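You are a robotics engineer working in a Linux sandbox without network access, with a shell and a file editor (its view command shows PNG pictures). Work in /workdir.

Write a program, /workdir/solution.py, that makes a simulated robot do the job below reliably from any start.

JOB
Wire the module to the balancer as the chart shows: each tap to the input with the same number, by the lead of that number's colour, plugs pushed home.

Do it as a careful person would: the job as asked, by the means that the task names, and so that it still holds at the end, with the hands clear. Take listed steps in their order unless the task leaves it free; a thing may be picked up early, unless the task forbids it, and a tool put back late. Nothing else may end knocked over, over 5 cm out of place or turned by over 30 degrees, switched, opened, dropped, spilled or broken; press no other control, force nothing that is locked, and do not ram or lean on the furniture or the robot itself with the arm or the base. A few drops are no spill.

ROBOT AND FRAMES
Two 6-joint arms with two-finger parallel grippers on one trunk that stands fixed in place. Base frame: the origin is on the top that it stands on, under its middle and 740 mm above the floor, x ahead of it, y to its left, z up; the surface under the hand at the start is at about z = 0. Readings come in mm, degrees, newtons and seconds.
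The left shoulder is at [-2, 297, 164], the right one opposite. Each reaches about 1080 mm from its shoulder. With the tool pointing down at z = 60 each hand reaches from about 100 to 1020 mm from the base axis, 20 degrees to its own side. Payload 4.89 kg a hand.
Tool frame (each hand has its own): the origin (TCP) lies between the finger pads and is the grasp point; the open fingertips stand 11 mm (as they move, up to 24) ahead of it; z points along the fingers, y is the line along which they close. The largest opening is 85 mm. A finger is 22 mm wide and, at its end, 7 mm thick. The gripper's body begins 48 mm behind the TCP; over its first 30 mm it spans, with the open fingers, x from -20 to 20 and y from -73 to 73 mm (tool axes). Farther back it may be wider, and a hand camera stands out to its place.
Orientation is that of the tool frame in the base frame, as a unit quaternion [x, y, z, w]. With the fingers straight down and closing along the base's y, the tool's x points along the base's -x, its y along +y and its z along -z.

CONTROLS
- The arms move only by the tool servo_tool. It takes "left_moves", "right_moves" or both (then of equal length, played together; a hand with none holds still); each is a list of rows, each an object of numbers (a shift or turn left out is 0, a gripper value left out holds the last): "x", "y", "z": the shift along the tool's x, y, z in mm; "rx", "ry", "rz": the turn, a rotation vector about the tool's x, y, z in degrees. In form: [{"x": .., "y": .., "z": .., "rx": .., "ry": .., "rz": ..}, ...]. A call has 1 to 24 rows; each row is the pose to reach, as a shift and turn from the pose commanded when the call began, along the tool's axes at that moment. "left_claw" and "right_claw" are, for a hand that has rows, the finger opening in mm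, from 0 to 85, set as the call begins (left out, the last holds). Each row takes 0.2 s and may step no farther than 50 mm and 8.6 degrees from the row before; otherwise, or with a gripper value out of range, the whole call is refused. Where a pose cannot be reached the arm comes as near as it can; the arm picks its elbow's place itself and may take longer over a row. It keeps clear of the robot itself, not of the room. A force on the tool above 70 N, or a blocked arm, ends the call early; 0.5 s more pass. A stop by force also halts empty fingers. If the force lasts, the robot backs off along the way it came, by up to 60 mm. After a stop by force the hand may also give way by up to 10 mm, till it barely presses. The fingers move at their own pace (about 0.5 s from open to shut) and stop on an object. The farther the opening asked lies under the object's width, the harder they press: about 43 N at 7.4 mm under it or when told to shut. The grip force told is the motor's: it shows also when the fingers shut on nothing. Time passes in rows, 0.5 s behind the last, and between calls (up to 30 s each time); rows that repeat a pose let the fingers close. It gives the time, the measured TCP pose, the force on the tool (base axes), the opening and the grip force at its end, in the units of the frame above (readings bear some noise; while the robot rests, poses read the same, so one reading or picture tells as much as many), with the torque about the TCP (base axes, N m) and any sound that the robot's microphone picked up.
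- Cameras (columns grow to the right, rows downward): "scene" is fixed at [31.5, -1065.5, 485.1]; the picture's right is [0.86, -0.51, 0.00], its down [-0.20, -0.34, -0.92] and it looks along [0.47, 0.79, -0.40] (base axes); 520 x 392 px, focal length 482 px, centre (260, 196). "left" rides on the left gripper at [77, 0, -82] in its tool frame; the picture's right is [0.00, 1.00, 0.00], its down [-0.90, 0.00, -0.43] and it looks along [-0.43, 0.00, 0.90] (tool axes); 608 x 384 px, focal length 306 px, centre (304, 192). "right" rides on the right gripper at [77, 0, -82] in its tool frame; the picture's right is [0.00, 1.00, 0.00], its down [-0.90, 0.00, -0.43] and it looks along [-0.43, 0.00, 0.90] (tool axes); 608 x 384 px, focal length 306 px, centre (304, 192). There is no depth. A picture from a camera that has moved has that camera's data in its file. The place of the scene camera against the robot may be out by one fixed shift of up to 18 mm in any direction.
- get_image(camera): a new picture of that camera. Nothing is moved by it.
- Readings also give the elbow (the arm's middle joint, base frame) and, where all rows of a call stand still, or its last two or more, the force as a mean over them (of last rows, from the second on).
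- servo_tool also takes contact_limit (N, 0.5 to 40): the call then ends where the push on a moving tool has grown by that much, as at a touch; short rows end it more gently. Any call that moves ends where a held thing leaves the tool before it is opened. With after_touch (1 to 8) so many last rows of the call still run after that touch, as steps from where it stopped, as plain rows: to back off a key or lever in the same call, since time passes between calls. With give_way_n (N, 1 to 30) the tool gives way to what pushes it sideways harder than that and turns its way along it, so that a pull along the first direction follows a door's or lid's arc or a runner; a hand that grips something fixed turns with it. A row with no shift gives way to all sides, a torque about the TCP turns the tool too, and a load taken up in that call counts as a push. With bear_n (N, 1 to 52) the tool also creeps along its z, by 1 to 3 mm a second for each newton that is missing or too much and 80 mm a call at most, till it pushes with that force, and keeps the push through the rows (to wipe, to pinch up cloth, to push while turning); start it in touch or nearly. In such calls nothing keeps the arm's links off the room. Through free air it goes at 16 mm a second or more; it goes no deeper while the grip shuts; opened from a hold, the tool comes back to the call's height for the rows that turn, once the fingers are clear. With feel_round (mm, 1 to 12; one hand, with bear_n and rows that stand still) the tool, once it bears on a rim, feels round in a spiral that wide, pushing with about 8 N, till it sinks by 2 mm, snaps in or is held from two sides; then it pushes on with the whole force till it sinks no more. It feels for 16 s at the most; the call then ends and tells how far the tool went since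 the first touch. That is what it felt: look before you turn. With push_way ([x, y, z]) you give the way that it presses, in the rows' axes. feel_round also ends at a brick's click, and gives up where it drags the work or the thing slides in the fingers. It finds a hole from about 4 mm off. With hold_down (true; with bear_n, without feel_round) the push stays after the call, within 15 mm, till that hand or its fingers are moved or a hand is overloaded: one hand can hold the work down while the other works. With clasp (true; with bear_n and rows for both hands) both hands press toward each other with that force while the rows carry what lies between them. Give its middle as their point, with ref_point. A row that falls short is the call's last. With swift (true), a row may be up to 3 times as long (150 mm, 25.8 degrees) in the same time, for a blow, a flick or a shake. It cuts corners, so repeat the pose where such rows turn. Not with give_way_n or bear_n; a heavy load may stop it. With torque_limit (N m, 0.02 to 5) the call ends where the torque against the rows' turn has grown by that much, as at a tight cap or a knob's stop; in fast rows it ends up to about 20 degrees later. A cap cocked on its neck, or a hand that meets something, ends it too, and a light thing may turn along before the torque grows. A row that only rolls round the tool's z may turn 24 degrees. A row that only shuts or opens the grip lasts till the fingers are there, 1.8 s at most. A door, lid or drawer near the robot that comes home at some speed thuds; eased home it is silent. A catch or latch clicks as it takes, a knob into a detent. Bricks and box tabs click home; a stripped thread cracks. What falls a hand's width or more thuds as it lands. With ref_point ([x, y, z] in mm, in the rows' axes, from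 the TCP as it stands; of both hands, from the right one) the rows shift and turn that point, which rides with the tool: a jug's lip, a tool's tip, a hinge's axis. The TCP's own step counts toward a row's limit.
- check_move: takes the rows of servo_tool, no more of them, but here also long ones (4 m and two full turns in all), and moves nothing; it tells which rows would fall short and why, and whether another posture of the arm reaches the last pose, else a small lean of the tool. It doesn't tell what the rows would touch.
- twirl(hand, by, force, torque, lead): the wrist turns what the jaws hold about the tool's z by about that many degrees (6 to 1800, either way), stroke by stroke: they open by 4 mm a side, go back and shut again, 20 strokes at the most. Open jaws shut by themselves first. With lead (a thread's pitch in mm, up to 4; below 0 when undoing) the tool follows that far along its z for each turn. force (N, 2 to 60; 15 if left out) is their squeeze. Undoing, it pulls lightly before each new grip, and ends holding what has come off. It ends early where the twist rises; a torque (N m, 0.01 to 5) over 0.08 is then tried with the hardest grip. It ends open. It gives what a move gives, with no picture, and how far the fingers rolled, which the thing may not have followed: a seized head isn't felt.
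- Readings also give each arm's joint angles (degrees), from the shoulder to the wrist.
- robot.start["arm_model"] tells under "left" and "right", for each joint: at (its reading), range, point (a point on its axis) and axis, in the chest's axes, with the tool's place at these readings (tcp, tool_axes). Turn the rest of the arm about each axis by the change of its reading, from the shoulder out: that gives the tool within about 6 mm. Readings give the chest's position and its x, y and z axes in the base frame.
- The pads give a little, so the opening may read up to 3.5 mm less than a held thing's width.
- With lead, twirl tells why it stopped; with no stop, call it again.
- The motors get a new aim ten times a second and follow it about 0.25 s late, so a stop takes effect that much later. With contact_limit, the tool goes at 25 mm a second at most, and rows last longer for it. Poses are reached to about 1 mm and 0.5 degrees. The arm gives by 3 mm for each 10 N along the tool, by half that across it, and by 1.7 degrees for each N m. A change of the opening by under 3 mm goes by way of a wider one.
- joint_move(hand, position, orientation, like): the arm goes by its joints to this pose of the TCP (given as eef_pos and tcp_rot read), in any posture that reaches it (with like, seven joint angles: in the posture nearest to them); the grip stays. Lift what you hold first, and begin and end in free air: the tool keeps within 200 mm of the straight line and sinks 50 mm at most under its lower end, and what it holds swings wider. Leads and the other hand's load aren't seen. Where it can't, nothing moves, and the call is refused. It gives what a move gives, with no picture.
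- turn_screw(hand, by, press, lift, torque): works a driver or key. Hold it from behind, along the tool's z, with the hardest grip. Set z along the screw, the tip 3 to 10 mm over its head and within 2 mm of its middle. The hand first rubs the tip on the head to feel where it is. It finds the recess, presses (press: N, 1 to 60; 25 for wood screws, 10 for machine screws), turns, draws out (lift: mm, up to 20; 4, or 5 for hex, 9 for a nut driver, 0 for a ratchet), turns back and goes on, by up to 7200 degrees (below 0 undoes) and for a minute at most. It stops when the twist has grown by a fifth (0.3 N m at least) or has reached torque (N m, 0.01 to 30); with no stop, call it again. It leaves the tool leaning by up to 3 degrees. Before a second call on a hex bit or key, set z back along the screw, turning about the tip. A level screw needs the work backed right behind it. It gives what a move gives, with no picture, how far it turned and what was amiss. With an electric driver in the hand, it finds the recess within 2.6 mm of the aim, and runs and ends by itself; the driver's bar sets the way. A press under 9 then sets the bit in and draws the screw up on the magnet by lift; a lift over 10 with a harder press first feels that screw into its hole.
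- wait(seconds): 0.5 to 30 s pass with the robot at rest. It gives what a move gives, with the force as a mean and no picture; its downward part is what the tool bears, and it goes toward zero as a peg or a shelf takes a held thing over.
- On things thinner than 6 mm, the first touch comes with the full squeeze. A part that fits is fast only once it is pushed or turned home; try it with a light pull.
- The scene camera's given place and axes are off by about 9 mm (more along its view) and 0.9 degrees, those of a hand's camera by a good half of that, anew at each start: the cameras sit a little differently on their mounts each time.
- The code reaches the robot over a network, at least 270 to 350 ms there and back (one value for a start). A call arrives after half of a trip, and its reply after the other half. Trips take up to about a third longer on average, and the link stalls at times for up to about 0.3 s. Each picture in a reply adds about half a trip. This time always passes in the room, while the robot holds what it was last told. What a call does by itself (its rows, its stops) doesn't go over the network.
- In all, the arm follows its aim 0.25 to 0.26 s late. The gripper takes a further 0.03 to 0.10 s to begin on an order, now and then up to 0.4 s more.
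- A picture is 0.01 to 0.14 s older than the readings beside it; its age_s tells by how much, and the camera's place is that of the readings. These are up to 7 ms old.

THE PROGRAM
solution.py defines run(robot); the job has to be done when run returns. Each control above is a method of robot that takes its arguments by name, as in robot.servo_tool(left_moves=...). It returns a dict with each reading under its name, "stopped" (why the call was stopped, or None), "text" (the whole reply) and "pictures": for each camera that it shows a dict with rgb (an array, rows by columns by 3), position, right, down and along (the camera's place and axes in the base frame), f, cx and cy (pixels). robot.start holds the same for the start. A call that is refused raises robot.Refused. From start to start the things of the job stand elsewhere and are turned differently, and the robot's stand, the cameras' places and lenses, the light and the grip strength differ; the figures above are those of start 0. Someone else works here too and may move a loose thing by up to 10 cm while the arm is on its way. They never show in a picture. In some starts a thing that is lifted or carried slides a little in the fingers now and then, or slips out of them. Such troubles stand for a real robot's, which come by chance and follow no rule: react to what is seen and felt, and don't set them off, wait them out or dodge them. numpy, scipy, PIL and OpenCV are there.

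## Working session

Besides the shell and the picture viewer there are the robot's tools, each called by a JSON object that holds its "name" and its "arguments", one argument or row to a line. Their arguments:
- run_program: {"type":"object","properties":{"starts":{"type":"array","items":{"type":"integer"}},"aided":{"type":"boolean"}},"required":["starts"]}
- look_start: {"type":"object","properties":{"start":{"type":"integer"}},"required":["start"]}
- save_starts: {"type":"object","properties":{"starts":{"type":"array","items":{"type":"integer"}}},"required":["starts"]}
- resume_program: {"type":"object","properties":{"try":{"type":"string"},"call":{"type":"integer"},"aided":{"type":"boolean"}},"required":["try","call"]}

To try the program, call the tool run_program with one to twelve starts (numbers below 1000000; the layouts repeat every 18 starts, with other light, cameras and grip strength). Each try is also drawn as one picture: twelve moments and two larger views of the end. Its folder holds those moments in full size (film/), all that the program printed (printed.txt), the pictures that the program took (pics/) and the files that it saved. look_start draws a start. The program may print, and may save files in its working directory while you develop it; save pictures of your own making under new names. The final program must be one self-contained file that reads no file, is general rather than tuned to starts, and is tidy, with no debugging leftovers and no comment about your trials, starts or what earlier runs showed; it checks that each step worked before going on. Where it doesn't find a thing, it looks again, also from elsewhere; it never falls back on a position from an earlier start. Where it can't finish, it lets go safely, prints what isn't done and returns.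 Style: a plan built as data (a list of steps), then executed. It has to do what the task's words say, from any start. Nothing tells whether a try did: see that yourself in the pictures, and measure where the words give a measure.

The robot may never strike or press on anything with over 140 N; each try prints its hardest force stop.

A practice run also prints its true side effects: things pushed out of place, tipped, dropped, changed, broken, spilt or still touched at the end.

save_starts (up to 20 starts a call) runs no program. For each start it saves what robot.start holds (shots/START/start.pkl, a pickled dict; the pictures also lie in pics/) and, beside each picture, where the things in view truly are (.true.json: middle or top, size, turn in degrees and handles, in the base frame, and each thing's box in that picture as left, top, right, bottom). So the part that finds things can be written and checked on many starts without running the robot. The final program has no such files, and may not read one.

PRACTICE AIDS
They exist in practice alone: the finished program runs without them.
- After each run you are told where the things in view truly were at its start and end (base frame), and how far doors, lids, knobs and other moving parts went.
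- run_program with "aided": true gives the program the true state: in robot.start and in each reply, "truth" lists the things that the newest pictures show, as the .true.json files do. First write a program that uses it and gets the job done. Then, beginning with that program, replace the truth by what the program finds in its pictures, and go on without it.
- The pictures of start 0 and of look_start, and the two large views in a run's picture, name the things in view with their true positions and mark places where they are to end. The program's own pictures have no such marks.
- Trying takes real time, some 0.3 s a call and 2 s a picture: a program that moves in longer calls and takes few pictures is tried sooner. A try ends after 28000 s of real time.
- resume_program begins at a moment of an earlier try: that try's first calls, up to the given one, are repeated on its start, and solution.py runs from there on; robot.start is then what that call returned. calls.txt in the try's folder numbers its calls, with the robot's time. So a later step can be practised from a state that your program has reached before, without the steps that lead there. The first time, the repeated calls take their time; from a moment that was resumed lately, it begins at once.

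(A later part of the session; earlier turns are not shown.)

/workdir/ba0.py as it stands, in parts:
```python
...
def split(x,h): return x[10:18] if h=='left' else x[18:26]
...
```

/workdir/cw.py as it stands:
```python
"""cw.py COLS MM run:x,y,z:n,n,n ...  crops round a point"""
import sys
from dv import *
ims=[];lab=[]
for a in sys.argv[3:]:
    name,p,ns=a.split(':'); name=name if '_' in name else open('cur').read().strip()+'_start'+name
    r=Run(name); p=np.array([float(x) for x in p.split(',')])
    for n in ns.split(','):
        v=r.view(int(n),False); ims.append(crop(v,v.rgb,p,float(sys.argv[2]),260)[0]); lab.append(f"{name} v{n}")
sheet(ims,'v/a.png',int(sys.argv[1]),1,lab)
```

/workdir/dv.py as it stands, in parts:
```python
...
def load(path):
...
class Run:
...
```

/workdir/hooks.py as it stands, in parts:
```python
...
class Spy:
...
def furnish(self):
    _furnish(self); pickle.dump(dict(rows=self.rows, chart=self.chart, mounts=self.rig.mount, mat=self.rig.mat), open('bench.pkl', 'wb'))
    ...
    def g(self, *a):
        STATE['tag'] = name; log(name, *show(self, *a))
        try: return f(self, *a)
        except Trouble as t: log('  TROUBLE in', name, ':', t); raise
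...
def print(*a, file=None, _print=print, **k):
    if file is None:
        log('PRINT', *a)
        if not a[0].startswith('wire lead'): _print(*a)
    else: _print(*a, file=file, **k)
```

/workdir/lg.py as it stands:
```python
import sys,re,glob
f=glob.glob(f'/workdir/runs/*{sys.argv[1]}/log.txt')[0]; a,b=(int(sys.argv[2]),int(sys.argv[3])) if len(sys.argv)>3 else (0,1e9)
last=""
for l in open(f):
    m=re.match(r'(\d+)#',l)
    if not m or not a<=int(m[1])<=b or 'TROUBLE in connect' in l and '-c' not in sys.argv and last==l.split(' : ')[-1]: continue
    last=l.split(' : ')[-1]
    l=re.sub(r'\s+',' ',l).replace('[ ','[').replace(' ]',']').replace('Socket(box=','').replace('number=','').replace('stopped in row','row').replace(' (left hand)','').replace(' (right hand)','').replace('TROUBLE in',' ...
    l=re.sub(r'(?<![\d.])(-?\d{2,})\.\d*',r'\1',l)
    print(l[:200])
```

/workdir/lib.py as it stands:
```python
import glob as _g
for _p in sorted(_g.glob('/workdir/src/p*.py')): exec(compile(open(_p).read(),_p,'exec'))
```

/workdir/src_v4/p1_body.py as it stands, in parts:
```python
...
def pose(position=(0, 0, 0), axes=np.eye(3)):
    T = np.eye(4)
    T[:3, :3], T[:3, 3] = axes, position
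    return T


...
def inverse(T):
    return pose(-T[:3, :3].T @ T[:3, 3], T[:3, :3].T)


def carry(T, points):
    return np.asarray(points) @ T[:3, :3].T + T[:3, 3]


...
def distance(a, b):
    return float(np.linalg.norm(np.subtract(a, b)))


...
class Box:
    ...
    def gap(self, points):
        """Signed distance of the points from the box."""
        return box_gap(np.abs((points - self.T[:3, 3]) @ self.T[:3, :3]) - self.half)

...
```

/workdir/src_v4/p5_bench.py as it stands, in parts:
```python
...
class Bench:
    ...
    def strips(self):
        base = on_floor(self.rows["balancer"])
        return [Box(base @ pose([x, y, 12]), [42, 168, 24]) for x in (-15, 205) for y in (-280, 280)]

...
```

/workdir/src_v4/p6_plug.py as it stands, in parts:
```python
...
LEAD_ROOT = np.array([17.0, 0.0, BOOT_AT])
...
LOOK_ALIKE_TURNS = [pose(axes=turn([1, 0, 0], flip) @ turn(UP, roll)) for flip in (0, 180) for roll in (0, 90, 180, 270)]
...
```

```bash
cd /workdir; cat dv.py; python3 - <<'E'
import pickle, numpy as np
np.set_printoptions(precision=2, suppress=True, linewidth=200)
S=pickle.load(open('snags.pkl','rb'))
print(type(S), len(S))
for s in (S if isinstance(S,list) else S.items()):
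    print(s if not isinstance(s,dict) else {k:(v if np.size(v)<5 else np.shape(v)) for k,v in s.items()}) if False else None
    print(type(s), [type(x) for x in s] if isinstance(s,(tuple,list)) else list(s))
    break
E
```

```text
from lib import *
import pickle
def load(path):
    d=pickle.load(open(path,'rb')); vs=[]
    for x in d['views']:
        v=View.__new__(View); v.__dict__.update(x); vs.append(v)
        if 'png' in x: v.rgb=cv2.imdecode(x['png'],1)
    for h in HANDS:
        m=[np.median(v.rgb[:240:4,::4],axis=(0,1)) for v in vs[:13] if v.hand==h]
        for v in vs:
            if v.hand==h and not hasattr(v,'mat'): v.mat=np.median(m,axis=0)
    d['views']=vs; return d
def sheet(ims,out,cols,sc=1,labels=None):
    ims=[cv2.resize(np.ascontiguousarray(i),None,fx=sc,fy=sc,interpolation=cv2.INTER_CUBIC if sc>1 else cv2.INTER_AREA) for i in ims]
    H=max(i.shape[0] for i in ims);W=max(i.shape[1] for i in ims)
    rows=(len(ims)+cols-1)//cols
    M=np.zeros((rows*H,cols*W,3),np.uint8)
    for k,i in enumerate(ims):
        if i.ndim==2: i=np.dstack([i]*3)
        i=i.copy()
        if labels: cv2.putText(i,str(labels[k]),(3,12),0,0.4,(255,0,255),1)
        M[k//cols*H:k//cols*H+i.shape[0],k%cols*W:k%cols*W+i.shape[1]]=i
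    cv2.imwrite(out,M[...,::-1])
def ortho(v,x0,x1,y0,y1,z,res=1.0,grid=50):
    xs=np.arange(x1,x0,-res); ys=np.arange(y1,y0,-res)
    X,Y=np.meshgrid(xs,ys,indexing='ij')
    p=v.project(np.dstack([X,Y,np.full_like(X,z)])).astype(np.float32)
    im=cv2.remap(v.rgb,p[...,0],p[...,1],cv2.INTER_CUBIC)
    if grid:
        for x in range(int(np.ceil(x0/grid))*grid,int(x1),grid):
            r=int((x1-x)/res); im[min(r,len(xs)-1),::4]=(255,0,0); cv2.putText(im,str(x),(0,r),0,0.35,(255,255,0),1)
        for y in range(int(np.ceil(y0/grid))*grid,int(y1),grid):
            c=int((y1-y)/res); im[::4,min(c,len(ys)-1)]=(255,0,0); cv2.putText(im,str(y),(c,im.shape[0]-3),0,0.35,(255,255,0),1)
    return im
def draw_box(im,v,b,col=(255,0,255),sc=1):
    c=b.corners()
    for i in range(8):
        for j in range(i+1,8):
            if bin(i^j).count('1')==1:
                P=c[i]+np.linspace(0,1,12)[:,None]*(c[j]-c[i]); P=P[v.depth(P)>20]
                if len(P)>1: cv2.polylines(im,[np.round(((v.project(P)+.5)*sc-.5)*16).astype(np.int32)],False,col,1,cv2.LINE_AA,4)
import json,glob
def truth(s):
    out=[]
    for f in sorted(glob.glob(f'/workdir/shots/{s%18}/pics/*.true.json')):
        t=json.load(open(f)); t=t if isinstance(t,list) else t['things']
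        for x in t:
            if 'plug' in x['name'] and not any(distance(x['centre'],o['centre'])<3 for o in out): out.append(x)
    return out
def scatter(sets,xr,yr,size=600,step=(.1,.1)):
    im=np.full((size,size,3),235,np.uint8)
    fx=lambda x:((x-xr[0])/(xr[1]-xr[0])*(size-1)); fy=lambda y:((yr[1]-y)/(yr[1]-yr[0])*(size-1))
    for x in np.arange(np.ceil(xr[0]/step[0])*step[0],xr[1],step[0]): im[:,int(fx(x))]=200; cv2.putText(im,f'{x:.2g}' if abs(x)>1e-6 else '0',(int(fx(x)),size-3),0,.35,(0,0,0))
    for y in np.arange(np.ceil(yr[0]/step[1])*step[1],yr[1],step[1]): im[int(fy(y))]=200; cv2.putText(im,f'{y:.2g}' if abs(y)>1e-6 else '0',(0,int(fy(y))),0,.35,(0,0,0))
    for x,y,c in sets:
        X=np.clip(fx(x),0,size-2).astype(int);Y=np.clip(fy(y),0,size-2).astype(int)
        for a in (0,1):
            for b in (0,1): im[Y+a,X+b]=c
    return im
PAINT=dict(black=(0,0,0),brown=(120,70,30),red=(230,0,0),orange=(255,130,0),yellow=(220,220,0),green=(0,170,0),blue=(0,0,255),white=(255,0,255),gold=(0,230,230),mat=(130,160,190),teal=(0,110,110),grey=(140,140,140))

def bare_rig():
    rig=Rig.__new__(Rig); rig.solids,rig.loose,rig.aside,rig.loads,rig.mat=[],[],{},{},{}; rig.random=np.random.default_rng(0)
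    rig.at={h:PARKING[h][0] for h in HANDS}; rig.aim=dict(rig.at); rig.opening={h:85 for h in HANDS}; return rig
def bench_of(d):
    b=Bench(bare_rig()); b.rows=d['rows']; b.chart=d.get('chart'); b.furnish(); V=d['views']
    for h in HANDS:
        b.tables[h]=paint_table(np.median(np.vstack([v.rgb[:240:4,::4].reshape(-1,3) for v in V[:13] if v.hand==h]),axis=0))
    b.see=lambda vs:[(interpret(v,b.things(),b.tables[v.hand]),v)[1] for v in vs]
    v=b.see([v for v in V if v.tag=='chart'][:1])
    if v and b.chart is None:
        b.try_looks=lambda h,P:v
        try: b.order=b.read_chart()
        except Trouble as t: b.order=t
    return b
def groups(d):
    G={}
    for v in d['views']:
        if isinstance(v.tag,tuple): G.setdefault(v.tag[:2],[]).append(v)
    return G
def crop(v,im,P,mm=45,size=180):
    c=v.project(P); s=size/(2*mm*v.f/v.depth(P)); M=np.array([[s,0,size/2-s*c[0]],[0,s,size/2-s*c[1]]])
    return cv2.warpAffine(im,M,(size,size),flags=cv2.INTER_CUBIC),M
def show(v):
    pal=np.array([PAINT[k] for k in PAINTS]+[(200,200,200)],float)
    return np.clip(v.shares/255.@pal+(1-v.shares.sum(2,keepdims=True)/255.)*255,0,255).astype(np.uint8)
np.set_printoptions(precision=2,suppress=True,linewidth=200)

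def from_png(f,hand):
    j=json.load(open(f[:-3]+'json')); j['rgb']=cv2.imread(f)[...,::-1].copy()
    class R: at={h:np.eye(4) for h in HANDS}; opening={h:0 for h in HANDS}; mount={h:(np.eye(4),np.zeros(3)) for h in HANDS}; mat={}
    return View(hand,j,R)
def draw_plug(v,T,P=None,mm=40,size=150,im=None):
    im,M=crop(v,v.rgb if im is None else im,T[:3,3] if P is None else P,mm,size); im=im.copy()
    px=lambda Q:np.round((v.project(carry(T,np.array(Q,float)))@M[:,:2].T+M[:,2])*16).astype(np.int32)
    c=Box(np.eye(4),2*BODY).corners(); eye=carry(inverse(T),v.eye); hid=int(np.argmin(c@np.sign(eye)))
    for i in range(8):
        for j in range(i+1,8):
            if bin(i^j).count('1')==1 and hid not in(i,j): cv2.polylines(im,[px([c[i],c[j]])],False,(255,0,255),1,cv2.LINE_AA,4)
    cv2.polylines(im,[px([[0,0,16],[0,0,34]])],False,(0,255,255),1,cv2.LINE_AA,4); cv2.polylines(im,[px([[7.5,0,8],[20,0,8]])],False,(0,255,0),1,cv2.LINE_AA,4)
    return im

class Run:
        import os
        s.path=path if os.path.exists(path) else glob.glob(f'/workdir/runs/*{path}')[0]; d=pickle.load(open(s.path+'/bench.pkl','rb')); s.d=d
        rig=bare_rig(); rig.mat=d['mat']; rig.mount=d['mounts']; s.rig=rig
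        b=s.b=Bench(rig); b.rows=d['rows']; b.chart=d['chart']; b.furnish(); b.tables={h:paint_table(m) for h,m in d['mat'].items()}
        s.fits=[]
        if os.path.exists(s.path+'/fits.pkl'):
          with open(s.path+'/fits.pkl','rb') as f:
            while True:
                try: s.fits.append(pickle.load(f))
                except EOFError: break
    def view(s,n,see=True):
        x=pickle.load(open(f'{s.path}/view{n:03d}.pkl','rb')); v=View.__new__(View); v.__dict__.update(x); v.rgb=cv2.imdecode(x['png'],1); v.n=n
        v.correct(*s.rig.mount[v.hand]); v.mat=s.rig.mat[v.hand]
        if 'rows' in x and x['rows']: s.b.rows=x['rows']
        if see: interpret(v,s.b.things(),s.b.tables[v.hand])
        return v
<class 'list'> 29
<class 'tuple'> [<class 'str'>, <class 'str'>, <class 'numpy.ndarray'>, <class 'numpy.ndarray'>, <class 'numpy.ndarray'>, <class 'dict'>, <class 'list'>]
```

```bash
cd /workdir; python3 - <<'E'
from dv import *
S=pickle.load(open('snags.pkl','rb'))
for name,colour,T,points,own,rows,ns in S:
    r=Run(name); r.b.rows=rows; r.b.furnish()
    strip=min(r.b.strips(),key=lambda s:s.gap(T[:3,3])); T=min((T @ roll for roll in LOOK_ALIKE_TURNS[:4]), key=lambda T: max(strip.gap(carry(T, LEAD_ROOT)), 5))
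    L=inverse(strip.T)@T; root=carry(L,[15,0,8])+[0,0,12]
    lead=carry(inverse(strip.T),points[own])+[0,0,12]; near=lead[(np.abs(lead[:,0])<21)&(lead[:,2]<30)]
    print(name[1:],colour,ns[0],'strip',np.round(strip.T[:2,3]),'c',np.round(L[:3,3]+[0,0,12]),'pin',np.round(L[:3,2],1),'boot',np.round(L[:3,0],1),'root',np.round(root),'exit',np.round(near.mean(0)-root) if len(near) else None)
E
```

```text
17_start1 green 14 strip [ 430. -329.] c [-34.   6.  15.] pin [ 0.2  0.9 -0.4] boot [ 1.  -0.   0.3] root [-19.  12.  16.] exit [ 7.  3. 11.]
17_start37 green 14 strip [ 430. -330.] c [-35.   6.  15.] pin [ 0.2  0.9 -0.4] boot [ 1.  -0.   0.2] root [-19.  12.  15.] exit [ 7.  2. 12.]
17_start2 yellow 14 strip [ 261. -480.] c [-32.   9.  10.] pin [ 0.1 -1.   0.1] boot [0.9 0.2 0.3] root [-17.   4.  16.] exit [23.  5. 12.]
17_start38 yellow 14 strip [ 261. -481.] c [-33.   9.  10.] pin [ 0.2 -1.   0.1] boot [0.9 0.2 0.3] root [-17.   4.  15.] exit [20.  4. 12.]
17_start3 white 14 strip [ 480. -280.] c [-30. -47.  10.] pin [-0.1  1.   0.1] boot [0.9 0.  0.4] root [-17. -39.  17.] exit None
17_start3 yellow 40 strip [ 260. -280.] c [-34.  31.  11.] pin [-0.3 -0.9  0.3] boot [ 0.9 -0.3  0.2] root [-23.  20.  17.] exit [20.  3. 10.]
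17_start21 white 14 strip [ 480. -281.] c [-31. -47.  10.] pin [-0.1  1.   0.1] boot [0.9 0.  0.4] root [-17. -39.  16.] exit None
17_start21 yellow 40 strip [ 260. -281.] c [-34.  31.  11.] pin [-0.3 -0.9  0.3] boot [ 0.9 -0.3  0.2] root [-23.  19.  16.] exit [32.  5. 11.]
17_start5 white 15 strip [ 210. -230.] c [-32. -33.  11.] pin [-0.2 -1.   0.1] boot [ 1.  -0.2  0.2] root [-19. -43.  15.] exit None
17_start23 white 14 strip [ 209. -230.] c [-32. -33.  11.] pin [-0.2 -1.   0.1] boot [ 1.  -0.2  0.2] root [-19. -43.  15.] exit [ 37. -45.  10.]
17_start9 blue 14 strip [ 480. -381.] c [ 30. -46.  11.] pin [ 0.  -1.  -0.1] boot [-1.  -0.1  0.3] root [ 16. -54.  15.] exit [ -3. -40.  10.]
17_start45 blue 14 strip [ 480. -380.] c [ 30. -46.  12.] pin [ 0.  -1.  -0.1] boot [-1.  -0.   0.3] root [ 16. -54.  16.] exit [ -3. -40.  10.]
15_start8 black 155 strip [479. 279.] c [36. 38. 20.] pin [-0.1 -0.9 -0.3] boot [-1.   0.2 -0. ] root [20. 33. 17.] exit [-11.   2.  10.]
15_start12 green 145 strip [479. -81.] c [-32.  79.  15.] pin [ 0.4  0.9 -0. ] boot [ 0.9 -0.4  0.2] root [-16.  81.  18.] exit [ 5. -4.  8.]
24_start2 yellow 21 strip [ 261. -480.] c [-33.   9.  12.] pin [ 0.2 -1.  -0.1] boot [1.  0.2 0.1] root [-16.   4.  13.] exit [ 9.  5. 14.]
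24_start2 yellow 26 strip [ 261. -480.] c [-32.   9.  13.] pin [ 0.2 -1.  -0.2] boot [1.  0.2 0.1] root [-16.   4.  13.] exit [ 6.  7. 14.]
24_start2 yellow 46 strip [ 261. -480.] c [-32.   8.  15.] pin [ 0.2 -0.9 -0.4] boot [1.  0.2 0.2] root [-16.   3.  14.] exit [ 9. 11. 13.]
24_start5 white 22 strip [ 210. -230.] c [-33. -31.  12.] pin [-0.3 -0.9  0.3] boot [ 1.  -0.2  0.2] root [-21. -42.  18.] exit None
24_start5 white 52 strip [ 210. -230.] c [-33. -31.  12.] pin [-0.3 -0.9  0.4] boot [ 1.  -0.2  0.1] root [-20. -42.  17.] exit None
24_start5 white 84 strip [ 210. -230.] c [-33. -31.  20.] pin [-0.2 -0.9  0.4] boot [ 0.9 -0.3 -0.2] root [-21. -42.  21.] exit None
24_start9 blue 23 strip [ 480. -381.] c [ 32. -44.  25.] pin [ 0.1 -1.  -0.2] boot [-1.  -0.  -0.3] root [ 18. -52.  19.] exit [-12. -49.   8.]
24_start9 blue 28 strip [ 480. -381.] c [ 18. -39.  35.] pin [ 0.6 -0.8  0.1] boot [-0.5 -0.4 -0.8] root [ 16. -52.  24.] exit [ -8. -11.   4.]
24_start9 blue 33 strip [ 480. -381.] c [ 17. -39.  35.] pin [ 0.6 -0.8  0.1] boot [-0.3 -0.4 -0.9] root [ 18. -51.  23.] exit [-10. -11.   5.]
24_start3 white 21 strip [ 480. -280.] c [-27. -47.  28.] pin [0.1 1.  0.2] boot [ 0.7  0.1 -0.7] root [-15. -38.  19.] exit None
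24_start3 white 54 strip [ 480. -280.] c [-30. -42.  33.] pin [ 0.   0.9 -0.3] boot [ 0.9 -0.2 -0.4] root [-16. -37.  25.] exit None
24_start3 yellow 74 strip [ 260. -280.] c [-34.  32.  12.] pin [-0.3 -0.9  0.3] boot [ 0.9 -0.3  0.3] root [-23.  21.  18.] exit [12.  1.  9.]
24_start8 black 30 strip [480. 279.] c [37. 38. 21.] pin [-0.2 -0.9 -0.3] boot [-1.   0.2 -0.2] root [21. 34. 16.] exit [-19.   1.  11.]
24_start8 black 35 strip [480. 279.] c [28. 35. 40.] pin [ 0.4 -0.6 -0.7] boot [-0.5  0.5 -0.7] root [24. 37. 24.] exit [-19.  -2.   3.]
24_start1 green 45 strip [ 430. -329.] c [-36.   1.  18.] pin [ 0.1  0.9 -0.5] boot [1.  0.  0.2] root [-21.   9.  17.] exit [12.  4. 10.]
```

```bash
cd /workdir; python3 cw.py 5 55 026_start1:393,-326,17:16,17,18,20,27 026_start2:227,-470,12:16,17,18,21,22 026_start5:177,-262,12:17,18,19,21,28 026_start8:516,317,16:16,17,18,21,28
```

```text
(no output)
```

View /workdir/v/a.png

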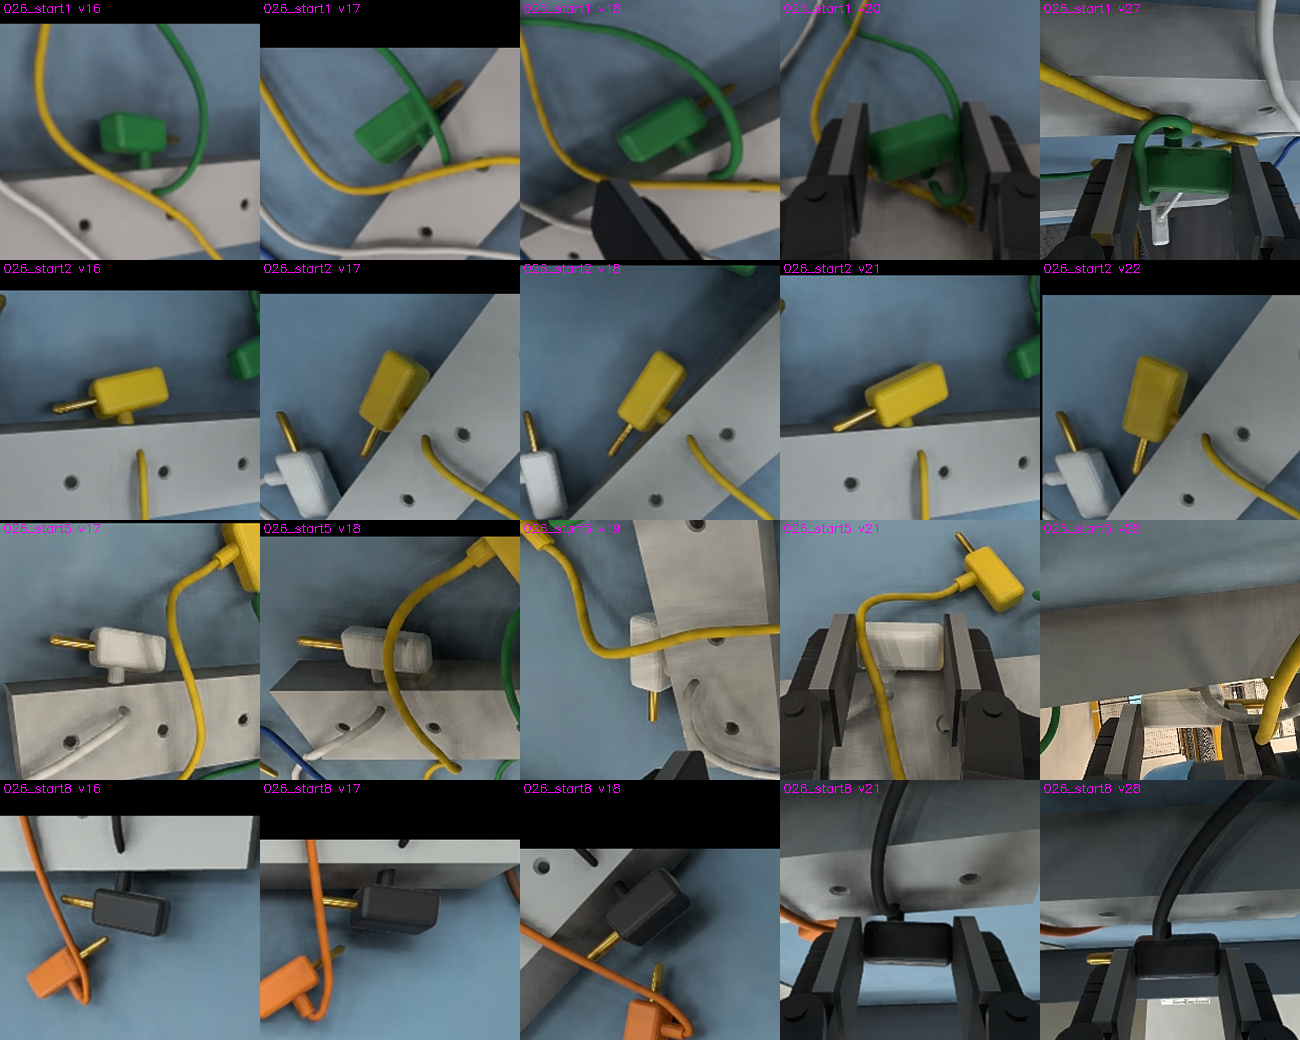

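```bash
cd /workdir; cat > t36.py <<'E'
from dv import *
import os
KNOWN = {1:[('green',(393,-326,17))], 2:[('yellow',(228,-470,10))], 3:[('white',(449,-328,10)),('yellow',(225,-250,12))], 5:[('white',(177,-262,12))], 8:[('black',(515,317,20))], 9:[('blue',(509,-425,13))], 12:[('green',(447,-1,15))]}
G={}
for d in sorted(glob.glob('runs/02[4-7]_start*')):
    s=int(d.split('start')[1])%18
    if not os.path.exists(d+'/fits.pkl'): continue
    r=Run(d)
    for colour,p in KNOWN.get(s,[]):
        last=None
        F=[f for f in r.fits if f['what']=='fit' and f['colour']==colour and distance(f['T'][:3,3],p)<40 and f['q']>0.62]
        F=[f for f,g in zip(F,F[1:]+[None]) if g is None or g['views'][0]!=f['views'][0]]
        for f in F:
            T=f['T']; strip=min(r.b.strips(),key=lambda s:s.gap(T[:3,3])); T=min((T @ roll for roll in LOOK_ALIKE_TURNS[:4]), key=lambda T: max(strip.gap(carry(T, LEAD_ROOT)), 5))
            L=pose([0,0,12])@inverse(strip.T)@T
            G.setdefault((s,colour),[]).append((d,f['views'],L,T))
pickle.dump(G,open('snagposes.pkl','wb'))
for k,v in G.items():
    print(k)
    for d,n,L,T in v:
        print('  ',d[5:8],n[0],'c',np.round(L[:3,3]),'pin',np.round(L[:3,2],1),'boot',np.round(L[:3,0],1),'r15',np.round(carry(L,[15,0,8])),'r21',np.round(carry(L,[21,0,8])))
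E
python3 t36.py | sed 's/\. / /g; s/  */ /g; s/\.\]/]/g'
```

```text
(1, 'green')
 024 16 c [-35 6 15] pin [ 0.2 0.9 -0.4] boot [ 1 -0.1 0.2] r15 [-19 12 16] r21 [-13 12 17]
 024 30 c [-36 3 16] pin [ 0.2 0.9 -0.4] boot [ 1 -0.1 0.2] r15 [-20 9 16] r21 [-14 8 17]
 024 35 c [-36 2 17] pin [ 0.1 0.9 -0.5] boot [ 1 -0 0.2] r15 [-21 9 17] r21 [-15 8 18]
 024 40 c [-36 2 17] pin [ 0.1 0.9 -0.5] boot [ 1 -0.1 0.2] r15 [-20 9 16] r21 [-15 8 17]
 024 45 c [-36 1 18] pin [ 0.1 0.9 -0.5] boot [1 0 0.2] r15 [-21 9 17] r21 [-15 9 19]
 025 16 c [-34 6 15] pin [ 0.1 0.9 -0.4] boot [ 1 -0 0.3] r15 [-19 12 15] r21 [-13 12 17]
 025 21 c [-36 3 16] pin [ 0.2 0.9 -0.4] boot [ 1 -0 0.3] r15 [-21 9 17] r21 [-15 9 19]
 025 26 c [-33 -4 9] pin [-0.2 1 -0 ] boot [0.9 0.2 0.4] r15 [-21 7 14] r21 [-15 8 16]
 025 31 c [-34 -5 9] pin [-0.3 0.9 0.2] boot [0.9 0.2 0.3] r15 [-22 6 15] r21 [-17 7 17]
 026 16 c [-35 5 15] pin [ 0.2 0.9 -0.4] boot [ 1 -0.1 0.2] r15 [-19 12 15] r21 [-13 11 17]
 026 23 c [-36 2 18] pin [ 0.1 0.9 -0.5] boot [ 1 -0 0.1] r15 [-21 9 16] r21 [-15 8 17]
 026 30 c [-36 1 18] pin [ 0.1 0.9 -0.5] boot [1 0 0.2] r15 [-21 8 17] r21 [-15 9 18]
 026 35 c [-36 1 18] pin [ 0.1 0.9 -0.5] boot [1 0 0.2] r15 [-21 8 17] r21 [-15 9 18]
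 026 42 c [-36 1 20] pin [ 0 0.8 -0.6] boot [1 0.1 0.1] r15 [-21 9 17] r21 [-15 9 18]
 026 49 c [-36 1 20] pin [ 0 0.8 -0.6] boot [1 0.1 0.2] r15 [-21 9 18] r21 [-15 9 19]
 026 56 c [-36 1 20] pin [ 0 0.8 -0.6] boot [1 0.1 0.2] r15 [-21 9 18] r21 [-15 9 19]
 026 63 c [-36 1 19] pin [ 0 0.8 -0.6] boot [1 0.1 0.2] r15 [-21 9 18] r21 [-15 9 19]
 026 70 c [-36 1 19] pin [ 0.1 0.8 -0.5] boot [1 0 0.2] r15 [-21 8 17] r21 [-15 9 18]
 026 77 c [-36 1 19] pin [ 0 0.8 -0.5] boot [1 0.1 0.2] r15 [-21 8 17] r21 [-15 9 18]
 026 84 c [-36 0 19] pin [ 0 0.8 -0.5] boot [1 0 0.1] r15 [-21 8 16] r21 [-15 8 17]
 026 89 c [-36 0 19] pin [ 0 0.8 -0.5] boot [1 0.1 0.1] r15 [-21 8 17] r21 [-15 8 18]
 027 16 c [-35 5 15] pin [ 0.2 0.9 -0.4] boot [ 1 -0.1 0.2] r15 [-19 12 16] r21 [-13 11 17]
 027 23 c [-33 -6 18] pin [-0.3 0.9 -0.3] boot [0.8 0.4 0.4] r15 [-23 7 21] r21 [-18 10 23]
 027 29 c [-34 -6 18] pin [-0.2 0.8 -0.5] boot [0.9 0.3 0.3] r15 [-22 6 18] r21 [-17 8 19]
 027 37 c [-34 -6 20] pin [-0.2 0.8 -0.5] boot [0.9 0.4 0.2] r15 [-22 6 18] r21 [-16 8 19]
(12, 'green')
 024 16 c [-33 80 15] pin [ 0.4 0.9 -0.1] boot [ 0.9 -0.4 0.3] r15 [-16 81 19] r21 [-11 79 21]
 024 22 c [-31 83 23] pin [0.6 0.8 0.1] boot [ 0.8 -0.6 -0 ] r15 [-15 80 23] r21 [-10 77 23]
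 024 27 c [-10 101 5] pin [-1 0.2 0 ] boot [-0.2 -1 -0 ] r15 [-21 88 5] r21 [-22 82 5]
 024 41 c [-60 103 6] pin [0.3 0.9 0 ] boot [ 0.9 -0.3 0.1] r15 [-43 106 7] r21 [-38 104 8]
 025 16 c [-32 79 15] pin [ 0.4 0.9 -0.1] boot [ 0.9 -0.4 0.3] r15 [-16 81 19] r21 [-11 79 21]
 025 22 c [-33 82 14] pin [0.5 0.9 0 ] boot [ 0.8 -0.5 0.4] r15 [-17 82 20] r21 [-12 79 22]
 025 29 c [-32 83 13] pin [0.5 0.8 0.1] boot [ 0.8 -0.5 0.4] r15 [-16 82 20] r21 [-12 79 22]
 025 36 c [-32 81 15] pin [ 0.5 0.9 -0 ] boot [ 0.8 -0.4 0.5] r15 [-17 82 21] r21 [-12 79 24]
 026 16 c [-33 80 16] pin [ 0.4 0.9 -0.1] boot [ 0.9 -0.4 0.3] r15 [-16 81 20] r21 [-11 79 21]
 026 24 c [-33 82 23] pin [ 0.5 0.8 -0.1] boot [ 0.9 -0.5 0 ] r15 [-16 81 23] r21 [-11 78 23]
 026 29 c [-32 69 28] pin [-0.1 1 0.1] boot [ 1 0.1 -0.2] r15 [-18 78 25] r21 [-12 78 24]
 026 36 c [-31 67 27] pin [-0.1 0.9 0.3] boot [ 1 0.2 -0.1] r15 [-17 77 28] r21 [-11 78 27]
 026 41 c [-31 67 26] pin [-0.1 0.9 0.5] boot [ 1 0.1 -0.1] r15 [-17 76 28] r21 [-11 77 28]
 026 48 c [-35 63 17] pin [-0.3 0.2 0.9] boot [0.8 0.6 0.2] r15 [-26 73 27] r21 [-21 77 28]
 027 16 c [-33 79 15] pin [ 0.4 0.9 -0.1] boot [ 0.9 -0.4 0.3] r15 [-16 81 19] r21 [-11 79 21]
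(2, 'yellow')
 024 16 c [-32 9 10] pin [ 0.2 -1 0.1] boot [1 0.2 0.2] r15 [-16 4 15] r21 [-11 5 16]
 024 21 c [-33 9 12] pin [ 0.2 -1 -0.1] boot [1 0.2 0.1] r15 [-16 4 13] r21 [-11 5 14]
 024 26 c [-32 9 13] pin [ 0.2 -1 -0.2] boot [1 0.2 0.1] r15 [-16 4 13] r21 [-10 5 14]
 024 41 c [-32 8 14] pin [ 0.2 -0.9 -0.4] boot [1 0.2 0.2] r15 [-16 3 14] r21 [-10 4 14]
 024 46 c [-32 8 15] pin [ 0.2 -0.9 -0.4] boot [1 0.2 0.2] r15 [-16 3 14] r21 [-10 4 15]
 025 16 c [-32 9 10] pin [ 0.2 -1 0.1] boot [1 0.2 0.2] r15 [-17 4 14] r21 [-11 5 16]
 025 21 c [-32 9 9] pin [ 0.1 -1 0.1] boot [1 0.2 0.3] r15 [-17 4 14] r21 [-11 5 16]
 025 26 c [-32 9 9] pin [ 0.1 -1 0.2] boot [1 0.2 0.2] r15 [-16 4 14] r21 [-11 5 15]
 025 31 c [-32 9 10] pin [ 0.2 -1 0.2] boot [0.9 0.2 0.3] r15 [-17 4 15] r21 [-11 5 16]
 026 16 c [-33 9 9] pin [ 0.2 -1 0.1] boot [1 0.2 0 ] r15 [-17 4 10] r21 [-11 5 10]
 026 21 c [-34 5 18] pin [ 0.3 -0.9 0.2] boot [ 0.9 0.3 -0.1] r15 [-17 3 18] r21 [-11 5 18]
 026 30 c [-30 4 31] pin [ 0.6 -0.7 0.3] boot [ 0.7 0.3 -0.7] r15 [-15 4 23] r21 [-11 6 19]
 027 16 c [-33 9 10] pin [ 0.2 -1 0.1] boot [1 0.2 0 ] r15 [-17 4 11] r21 [-11 5 11]
 027 24 c [-31 13 15] pin [ 0.1 -0.9 -0.5] boot [1 0.1 0.1] r15 [-15 7 13] r21 [-9 8 13]
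 027 29 c [-31 13 16] pin [ 0.1 -0.9 -0.4] boot [1 0 0.2] r15 [-15 6 16] r21 [-9 6 17]
 027 36 c [-31 10 17] pin [ 0.2 -0.8 -0.5] boot [1 0.2 0.1] r15 [-15 6 15] r21 [-9 7 15]
(3, 'white')
 024 16 c [-30 -47 10] pin [-0.1 1 0.1] boot [0.9 0 0.4] r15 [-17 -39 16] r21 [-11 -39 18]
 024 21 c [-27 -47 28] pin [0.1 1 0.2] boot [ 0.7 0.1 -0.7] r15 [-15 -38 19] r21 [-11 -38 15]
 024 26 c [-28 -47 28] pin [0.1 1 0.2] boot [ 0.9 0 -0.5] r15 [-14 -39 22] r21 [ -9 -39 19]
 024 33 c [-28 -48 29] pin [0.1 0.9 0.4] boot [ 0.9 0.1 -0.5] r15 [-14 -39 25] r21 [ -9 -39 22]
 024 48 c [-28 -47 30] pin [0.2 0.9 0.3] boot [ 0.9 0 -0.5] r15 [-14 -40 26] r21 [ -9 -40 23]
 024 54 c [-30 -42 33] pin [ 0 0.9 -0.3] boot [ 0.9 -0.2 -0.4] r15 [-16 -37 25] r21 [-11 -38 22]
 024 59 c [-30 -42 33] pin [ 0 0.9 -0.3] boot [ 1 -0.1 -0.3] r15 [-15 -37 26] r21 [ -9 -38 24]
 025 16 c [-30 -47 10] pin [-0 1 0.1] boot [0.9 0 0.4] r15 [-17 -39 16] r21 [-11 -39 18]
 025 21 c [-30 -47 10] pin [-0 1 0.1] boot [0.9 0 0.4] r15 [-17 -39 17] r21 [-11 -39 19]
 025 26 c [-30 -47 10] pin [-0 1 0.1] boot [0.9 0 0.4] r15 [-17 -39 17] r21 [-12 -39 19]
 025 31 c [-30 -47 10] pin [-0.1 1 0.1] boot [0.9 0 0.4] r15 [-17 -39 16] r21 [-11 -39 19]
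 026 16 c [-30 -47 10] pin [-0 1 0.1] boot [0.9 0 0.4] r15 [-17 -39 16] r21 [-11 -39 18]
 026 23 c [-28 -48 30] pin [0 1 0.1] boot [ 0.7 0.1 -0.7] r15 [-18 -39 20] r21 [-14 -39 16]
 026 31 c [-25 -53 33] pin [ 0.9 -0.4 0 ] boot [ 0.3 0.4 -0.9] r15 [-14 -50 20] r21 [-13 -47 15]
 027 16 c [-31 -47 10] pin [-0 1 0.1] boot [0.9 0 0.4] r15 [-17 -39 16] r21 [-11 -39 18]
 027 23 c [-32 -50 15] pin [-0.1 0.9 -0.4] boot [1 0.2 0.1] r15 [-18 -40 14] r21 [-12 -39 15]
 027 30 c [-31 -47 9] pin [-0.1 1 0 ] boot [0.8 0 0.6] r15 [-20 -39 19] r21 [-16 -39 23]
 027 35 c [-31 -47 9] pin [-0.1 1 0 ] boot [0.8 0 0.6] r15 [-19 -38 18] r21 [-14 -38 21]
(3, 'yellow')
 024 64 c [-34 31 12] pin [-0.3 -0.9 0.3] boot [ 0.9 -0.2 0.3] r15 [-23 20 18] r21 [-17 19 20]
 024 74 c [-34 32 12] pin [-0.3 -0.9 0.3] boot [ 0.9 -0.3 0.3] r15 [-23 21 18] r21 [-17 19 20]
 024 80 c [-34 31 11] pin [-0.3 -0.9 0.3] boot [ 0.9 -0.3 0.2] r15 [-23 20 17] r21 [-17 19 19]
 025 48 c [-34 31 11] pin [-0.3 -0.9 0.3] boot [ 0.9 -0.3 0.2] r15 [-23 19 17] r21 [-17 18 18]
 026 39 c [-34 32 11] pin [-0.3 -0.9 0.3] boot [ 0.9 -0.3 0.2] r15 [-23 20 17] r21 [-17 19 18]
 026 46 c [-35 31 13] pin [-0.3 -0.9 0.4] boot [ 1 -0.2 0.2] r15 [-23 21 19] r21 [-17 19 20]
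 026 53 c [-35 30 13] pin [-0.2 -0.9 0.4] boot [ 1 -0.2 0.2] r15 [-22 21 20] r21 [-17 19 21]
 026 60 c [-35 30 13] pin [-0.2 -0.9 0.5] boot [ 1 -0.2 0.2] r15 [-22 21 20] r21 [-17 20 21]
 026 67 c [-35 30 13] pin [-0.2 -0.9 0.5] boot [ 1 -0.2 0.2] r15 [-23 20 20] r21 [-17 19 20]
 026 74 c [-35 30 13] pin [-0.2 -0.9 0.5] boot [ 1 -0.2 0.2] r15 [-22 21 19] r21 [-17 20 20]
 026 81 c [-35 30 13] pin [-0.2 -0.9 0.5] boot [ 1 -0.2 0.2] r15 [-22 20 19] r21 [-17 19 20]
 027 40 c [-34 31 12] pin [-0.3 -0.9 0.3] boot [ 0.9 -0.3 0.3] r15 [-23 20 18] r21 [-17 19 20]
 027 45 c [-34 32 11] pin [-0.3 -0.9 0.3] boot [ 0.9 -0.3 0.2] r15 [-23 20 17] r21 [-17 19 18]
 027 50 c [-34 32 11] pin [-0.3 -0.9 0.3] boot [ 0.9 -0.3 0.2] r15 [-23 20 16] r21 [-17 19 17]
 027 55 c [-34 31 11] pin [-0.3 -0.9 0.3] boot [ 0.9 -0.3 0.2] r15 [-23 20 17] r21 [-17 18 18]
(5, 'white')
 024 17 c [-32 -33 11] pin [-0.2 -1 0.1] boot [ 1 -0.2 0.3] r15 [-20 -43 16] r21 [-14 -44 17]
 024 22 c [-33 -31 12] pin [-0.3 -0.9 0.3] boot [ 1 -0.2 0.2] r15 [-21 -42 18] r21 [-15 -43 19]
 024 27 c [-33 -32 12] pin [-0.3 -0.9 0.3] boot [ 1 -0.2 0.2] r15 [-21 -42 17] r21 [-15 -43 18]
 024 32 c [-33 -32 12] pin [-0.3 -0.9 0.3] boot [ 1 -0.2 0.2] r15 [-21 -42 18] r21 [-15 -44 19]
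 024 39 c [-33 -32 12] pin [-0.3 -0.9 0.4] boot [ 1 -0.2 0.2] r15 [-20 -42 18] r21 [-15 -43 20]
 024 52 c [-33 -31 12] pin [-0.3 -0.9 0.4] boot [ 1 -0.2 0.1] r15 [-20 -42 17] r21 [-15 -43 18]
 024 57 c [-33 -31 12] pin [-0.3 -0.9 0.4] boot [ 1 -0.2 0.1] r15 [-21 -42 17] r21 [-15 -44 17]
 024 62 c [-33 -32 13] pin [-0.3 -0.9 0.4] boot [ 1 -0.3 0.1] r15 [-21 -43 17] r21 [-15 -44 17]
 024 68 c [-33 -31 13] pin [-0.3 -0.9 0.3] boot [ 1 -0.2 0.1] r15 [-20 -42 18] r21 [-15 -43 18]
 024 74 c [-33 -31 13] pin [-0.3 -0.9 0.4] boot [ 1 -0.2 0.1] r15 [-21 -42 17] r21 [-15 -44 18]
 024 79 c [-33 -31 13] pin [-0.3 -0.9 0.4] boot [ 1 -0.2 0.1] r15 [-21 -42 17] r21 [-15 -43 18]
 024 84 c [-33 -31 20] pin [-0.2 -0.9 0.4] boot [ 0.9 -0.3 -0.2] r15 [-21 -42 21] r21 [-15 -44 20]
 025 17 c [-32 -33 11] pin [-0.2 -1 0.1] boot [ 1 -0.2 0.3] r15 [-19 -43 16] r21 [-14 -44 18]
 025 23 c [-32 -32 11] pin [-0.2 -0.9 0.2] boot [ 1 -0.2 0.2] r15 [-20 -43 16] r21 [-14 -44 18]
 025 28 c [-32 -32 11] pin [-0.3 -0.9 0.3] boot [ 1 -0.2 0.2] r15 [-20 -43 16] r21 [-14 -44 17]
 025 33 c [-32 -32 11] pin [-0.3 -0.9 0.3] boot [ 1 -0.2 0.2] r15 [-20 -43 17] r21 [-14 -44 18]
 026 17 c [-32 -33 11] pin [-0.2 -1 0.1] boot [ 0.9 -0.1 0.3] r15 [-20 -43 16] r21 [-14 -44 18]
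 026 24 c [-33 -31 12] pin [-0.3 -0.9 0.3] boot [ 1 -0.2 0.1] r15 [-20 -42 16] r21 [-14 -44 17]
 026 31 c [-33 -31 13] pin [-0.3 -0.9 0.4] boot [ 1 -0.2 0.1] r15 [-20 -42 17] r21 [-14 -44 18]
 026 38 c [-32 -31 12] pin [-0.3 -0.9 0.4] boot [ 1 -0.2 0.2] r15 [-20 -42 18] r21 [-15 -43 20]
 027 17 c [-32 -33 11] pin [-0.2 -1 0.1] boot [ 0.9 -0.1 0.3] r15 [-20 -43 17] r21 [-14 -44 19]
 027 24 c [-33 -33 13] pin [-0.1 -1 -0.3] boot [ 0.9 -0.2 0.3] r15 [-20 -44 14] r21 [-14 -45 16]
 027 31 c [-36 -29 21] pin [-0.5 -0.9 0.2] boot [ 0.9 -0.5 -0.1] r15 [-27 -43 21] r21 [-22 -46 20]
 027 37 c [-37 -30 23] pin [-0.4 -0.9 0.1] boot [ 0.9 -0.4 -0 ] r15 [-27 -44 23] r21 [-22 -46 23]
(8, 'black')
 024 16 c [37 39 16] pin [-0.1 -1 0.1] boot [-1 0.1 -0.1] r15 [21 33 15] r21 [15 34 15]
 024 30 c [37 38 21] pin [-0.2 -0.9 -0.3] boot [-1 0.2 -0.2] r15 [21 34 16] r21 [15 35 15]
 024 35 c [28 35 40] pin [ 0.4 -0.6 -0.7] boot [-0.5 0.5 -0.7] r15 [24 37 24] r21 [20 40 20]
 025 16 c [37 39 16] pin [-0.1 -1 0.1] boot [-1 0.1 -0 ] r15 [21 33 16] r21 [15 34 16]
 025 23 c [37 38 20] pin [-0.2 -1 -0.2] boot [-0.9 0.2 -0.3] r15 [22 34 13] r21 [16 35 11]
 025 28 c [37 38 20] pin [-0.2 -1 -0.3] boot [-1 0.2 -0.2] r15 [22 33 15] r21 [16 35 14]
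 025 33 c [37 38 19] pin [-0.2 -1 -0.2] boot [-1 0.2 -0.2] r15 [22 34 14] r21 [16 35 13]
 026 16 c [37 39 16] pin [-0.1 -1 0 ] boot [-1 0.1 -0.1] r15 [21 33 16] r21 [15 34 15]
 026 24 c [36 41 22] pin [-0.1 -1 -0.1] boot [-1 0.1 -0.3] r15 [21 34 18] r21 [16 35 16]
 026 31 c [36 41 22] pin [-0.1 -1 -0.1] boot [-1 0.1 -0.3] r15 [21 34 17] r21 [16 35 16]
 026 38 c [36 41 22] pin [-0.1 -1 -0.1] boot [-1 0.1 -0.3] r15 [21 34 18] r21 [16 35 16]
 026 45 c [36 41 25] pin [-0 -1 -0.1] boot [-0.9 0.1 -0.3] r15 [21 34 19] r21 [15 35 17]
 026 56 c [35 42 26] pin [ 0 -1 -0.1] boot [-1 0 -0.3] r15 [20 34 21] r21 [15 34 19]
 026 66 c [34 42 28] pin [ 0 -1 -0.2] boot [-0.9 0.1 -0.5] r15 [21 35 20] r21 [16 35 17]
 026 76 c [34 42 28] pin [ 0 -1 -0.2] boot [-0.9 0 -0.4] r15 [21 34 21] r21 [15 34 19]
 026 83 c [34 42 27] pin [ 0 -1 -0.1] boot [-0.8 0 -0.5] r15 [22 35 18] r21 [17 35 14]
 026 95 c [35 42 27] pin [ 0 -1 -0.1] boot [-0.9 0 -0.4] r15 [21 34 19] r21 [16 34 17]
 026 103 c [35 42 27] pin [ 0 -1 -0.2] boot [-0.9 0.1 -0.4] r15 [22 35 19] r21 [16 35 17]
 027 16 c [37 38 16] pin [-0.1 -1 0.1] boot [-1 0.1 -0.1] r15 [21 32 15] r21 [15 33 15]
 027 23 c [36 34 23] pin [-0.2 -0.7 -0.7] boot [-0.9 0.3 -0.1] r15 [20 33 16] r21 [14 35 15]
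 027 28 c [36 34 24] pin [-0.1 -0.7 -0.7] boot [-0.9 0.3 -0.2] r15 [20 33 16] r21 [15 35 15]
 027 33 c [36 34 23] pin [-0.1 -0.7 -0.7] boot [-0.9 0.4 -0.2] r15 [21 33 15] r21 [16 35 13]
(9, 'blue')
 024 16 c [ 30 -46 12] pin [ 0 -1 -0.1] boot [-1 -0 0.2] r15 [ 16 -54 15] r21 [ 10 -55 16]
 024 23 c [ 32 -44 25] pin [ 0.1 -1 -0.2] boot [-1 -0 -0.3] r15 [ 18 -52 19] r21 [ 12 -52 18]
 024 28 c [ 18 -39 35] pin [ 0.6 -0.8 0.1] boot [-0.5 -0.4 -0.8] r15 [ 16 -52 24] r21 [ 13 -54 20]
 024 33 c [ 17 -39 35] pin [ 0.6 -0.8 0.1] boot [-0.3 -0.4 -0.9] r15 [ 18 -51 23] r21 [ 16 -53 17]
 024 45 c [ 17 -39 35] pin [ 0.6 -0.8 0.1] boot [-0.3 -0.4 -0.9] r15 [ 17 -51 23] r21 [ 16 -53 17]
 024 50 c [ 18 -39 35] pin [ 0.6 -0.8 0.1] boot [-0.4 -0.4 -0.9] r15 [ 17 -51 23] r21 [ 15 -54 18]
 025 16 c [ 30 -46 12] pin [ 0 -1 -0.1] boot [-1 -0.1 0.3] r15 [ 16 -55 16] r21 [ 10 -55 18]
 025 21 c [ 29 -44 13] pin [ 0.1 -0.9 0.5] boot [-1 -0 0.1] r15 [ 15 -52 19] r21 [ 9 -52 19]
 025 27 c [ 29 -45 13] pin [ 0.1 -0.9 0.4] boot [-1 -0 0.1] r15 [ 15 -53 17] r21 [ 9 -53 17]
 025 33 c [ 29 -45 13] pin [ 0.1 -0.9 0.4] boot [-1 -0 0.1] r15 [ 15 -53 18] r21 [ 9 -53 18]
 026 16 c [ 30 -46 12] pin [ 0 -1 -0.1] boot [-0.9 -0.1 0.4] r15 [ 16 -55 17] r21 [ 10 -55 19]
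 026 23 c [ 21 -42 34] pin [ 0.4 -0.9 -0 ] boot [-0.5 -0.2 -0.8] r15 [ 16 -53 21] r21 [ 13 -54 16]
 026 29 c [ 16 -58 42] pin [-0.2 -0.9 -0.4] boot [-0.3 0.4 -0.9] r15 [ 10 -58 26] r21 [ 8 -56 21]
 026 34 c [ 21 -56 39] pin [-0.3 -0.9 -0.2] boot [-0.5 0.4 -0.8] r15 [ 11 -58 26] r21 [ 8 -56 21]
 026 39 c [ 21 -56 39] pin [-0.3 -0.9 -0.2] boot [-0.5 0.3 -0.8] r15 [ 11 -58 26] r21 [ 7 -56 21]
 027 16 c [ 30 -46 12] pin [ 0 -1 -0.1] boot [-0.9 -0.1 0.3] r15 [ 16 -55 17] r21 [ 10 -55 19]
 027 25 c [ 28 -48 17] pin [-0 -0.8 0.6] boot [-1 -0 -0] r15 [ 13 -55 21] r21 [ 7 -55 21]
 027 30 c [ 29 -48 17] pin [-0 -0.8 0.6] boot [-1 -0.1 -0.1] r15 [ 14 -55 20] r21 [ 8 -56 19]
 027 35 c [ 28 -48 17] pin [-0 -0.8 0.6] boot [-1 -0 -0] r15 [ 13 -55 21] r21 [ 7 -55 21]
```

```bash
cd /workdir; python3 lg.py 027_start5 | grep -v "PRINT\|locate\|study\|!! free\| free $" | cut -c1-200 | tail -32; python3 cw.py 5 45 027_start5:185,-272,20:17,18,24,25,26 027_start5:185,-272,20:31,32,33,37,38 026_start12:462,-3,24:16,17,24,25,29 026_start12:462,-3,24:36,37,41,48,49
```

```text
147#89 work_free [-34 -34 2.7] 32 at [13 14] 
149#91 squared [163 -264 26] F [-6. 4.2 2.9] view 27 
155#96 . l [153 -251 31] F [-12, -7.7, 0.7] w 24 row 1: the held thing left the tool 
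155#96 probe 2/-7/1w32 7/-7/-0w32 9/-8/-1w32 17/-17/-1w32 8/-12/1w24 
157#99 slack from [-16 -6.2 2.3] to [-3.7 -1. 1.4] at [148 -252 32] w 22 view 28 
157#99 !! work_free : the plug slipped in the left hand 
157#99 give_up 
188#116 fit white [31, 32, 33] [173 -258 20] q 0.73 lead 0.06 pin z 0.18 boot z -0.09 root 4.55 
188#116 seize ends left merit -1.65 open 40 slant 10 wound -38 12 anchor [430 -250 40] 
202#121 . l [163 -249 47] F [0.3, -0.4, -0.1] w 32 row 8: LIMIT 
203#122 comes up False w 32 
203#122 work_free [-36 -29 11] 32 at [14 15] 
205#124 squared [154 -266 41] F [0.9 -1.6 3.5] view 34 
207#126 probe 5/-0/2w32 2/-5/1w22 
207#126 !! work_free : a move was refused: row 1 steps farther than a row can; nothing moved 
207#126 give_up 
209#127 . l [152 -260 34] F [-3.4, -1.8, 1.2] w 22 row 3: LIMIT 
244#145 fit white [37, 38, 39] [173 -260 22] q 0.68 lead 0.08 pin z 0.09 boot z -0.04 root 4.2 
244#145 seize ends left merit 1.71 open 40 slant 13 wound -34 9 anchor [430 -250 40] 
259#152 . l [163 -253 41] F [-0.7, -0.8, -4.1] w 32 row 5: LIMIT 
260#153 comes up False w 32 
260#153 work_free [-37 -30 11] 32 at [-14 13] 
261#155 squared [163 -254 39] F [0.2 2.1 0.1] view 40 
265#158 . l [163 -250 39] F [2.3, -9.4, -2.5] w 32 row 1: the held thing left the tool 
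265#158 probe 1/1/-2w32 6/2/-2w32 9/2/-2w32 
267#161 slack from [2.3 -10 -2.6] to [0.5 -0.9 0.9] at [164 -252 39] w 32 view 41 
273#162 . l [164 -181 49] F [-0.9, -0.9, -0.2] w 22 heard: thud 
273#163 slack from [-0.9 -0.9 -0.2] to [-0.9 -0.9 -0.2] at [164 -180 49] w 22 view 42 
273#163 !! work_free : the plug slipped in the left hand 
273#163 give_up 
278#166 RESULT white NOT freed 
287#170 cpu 18 MB 204 
```

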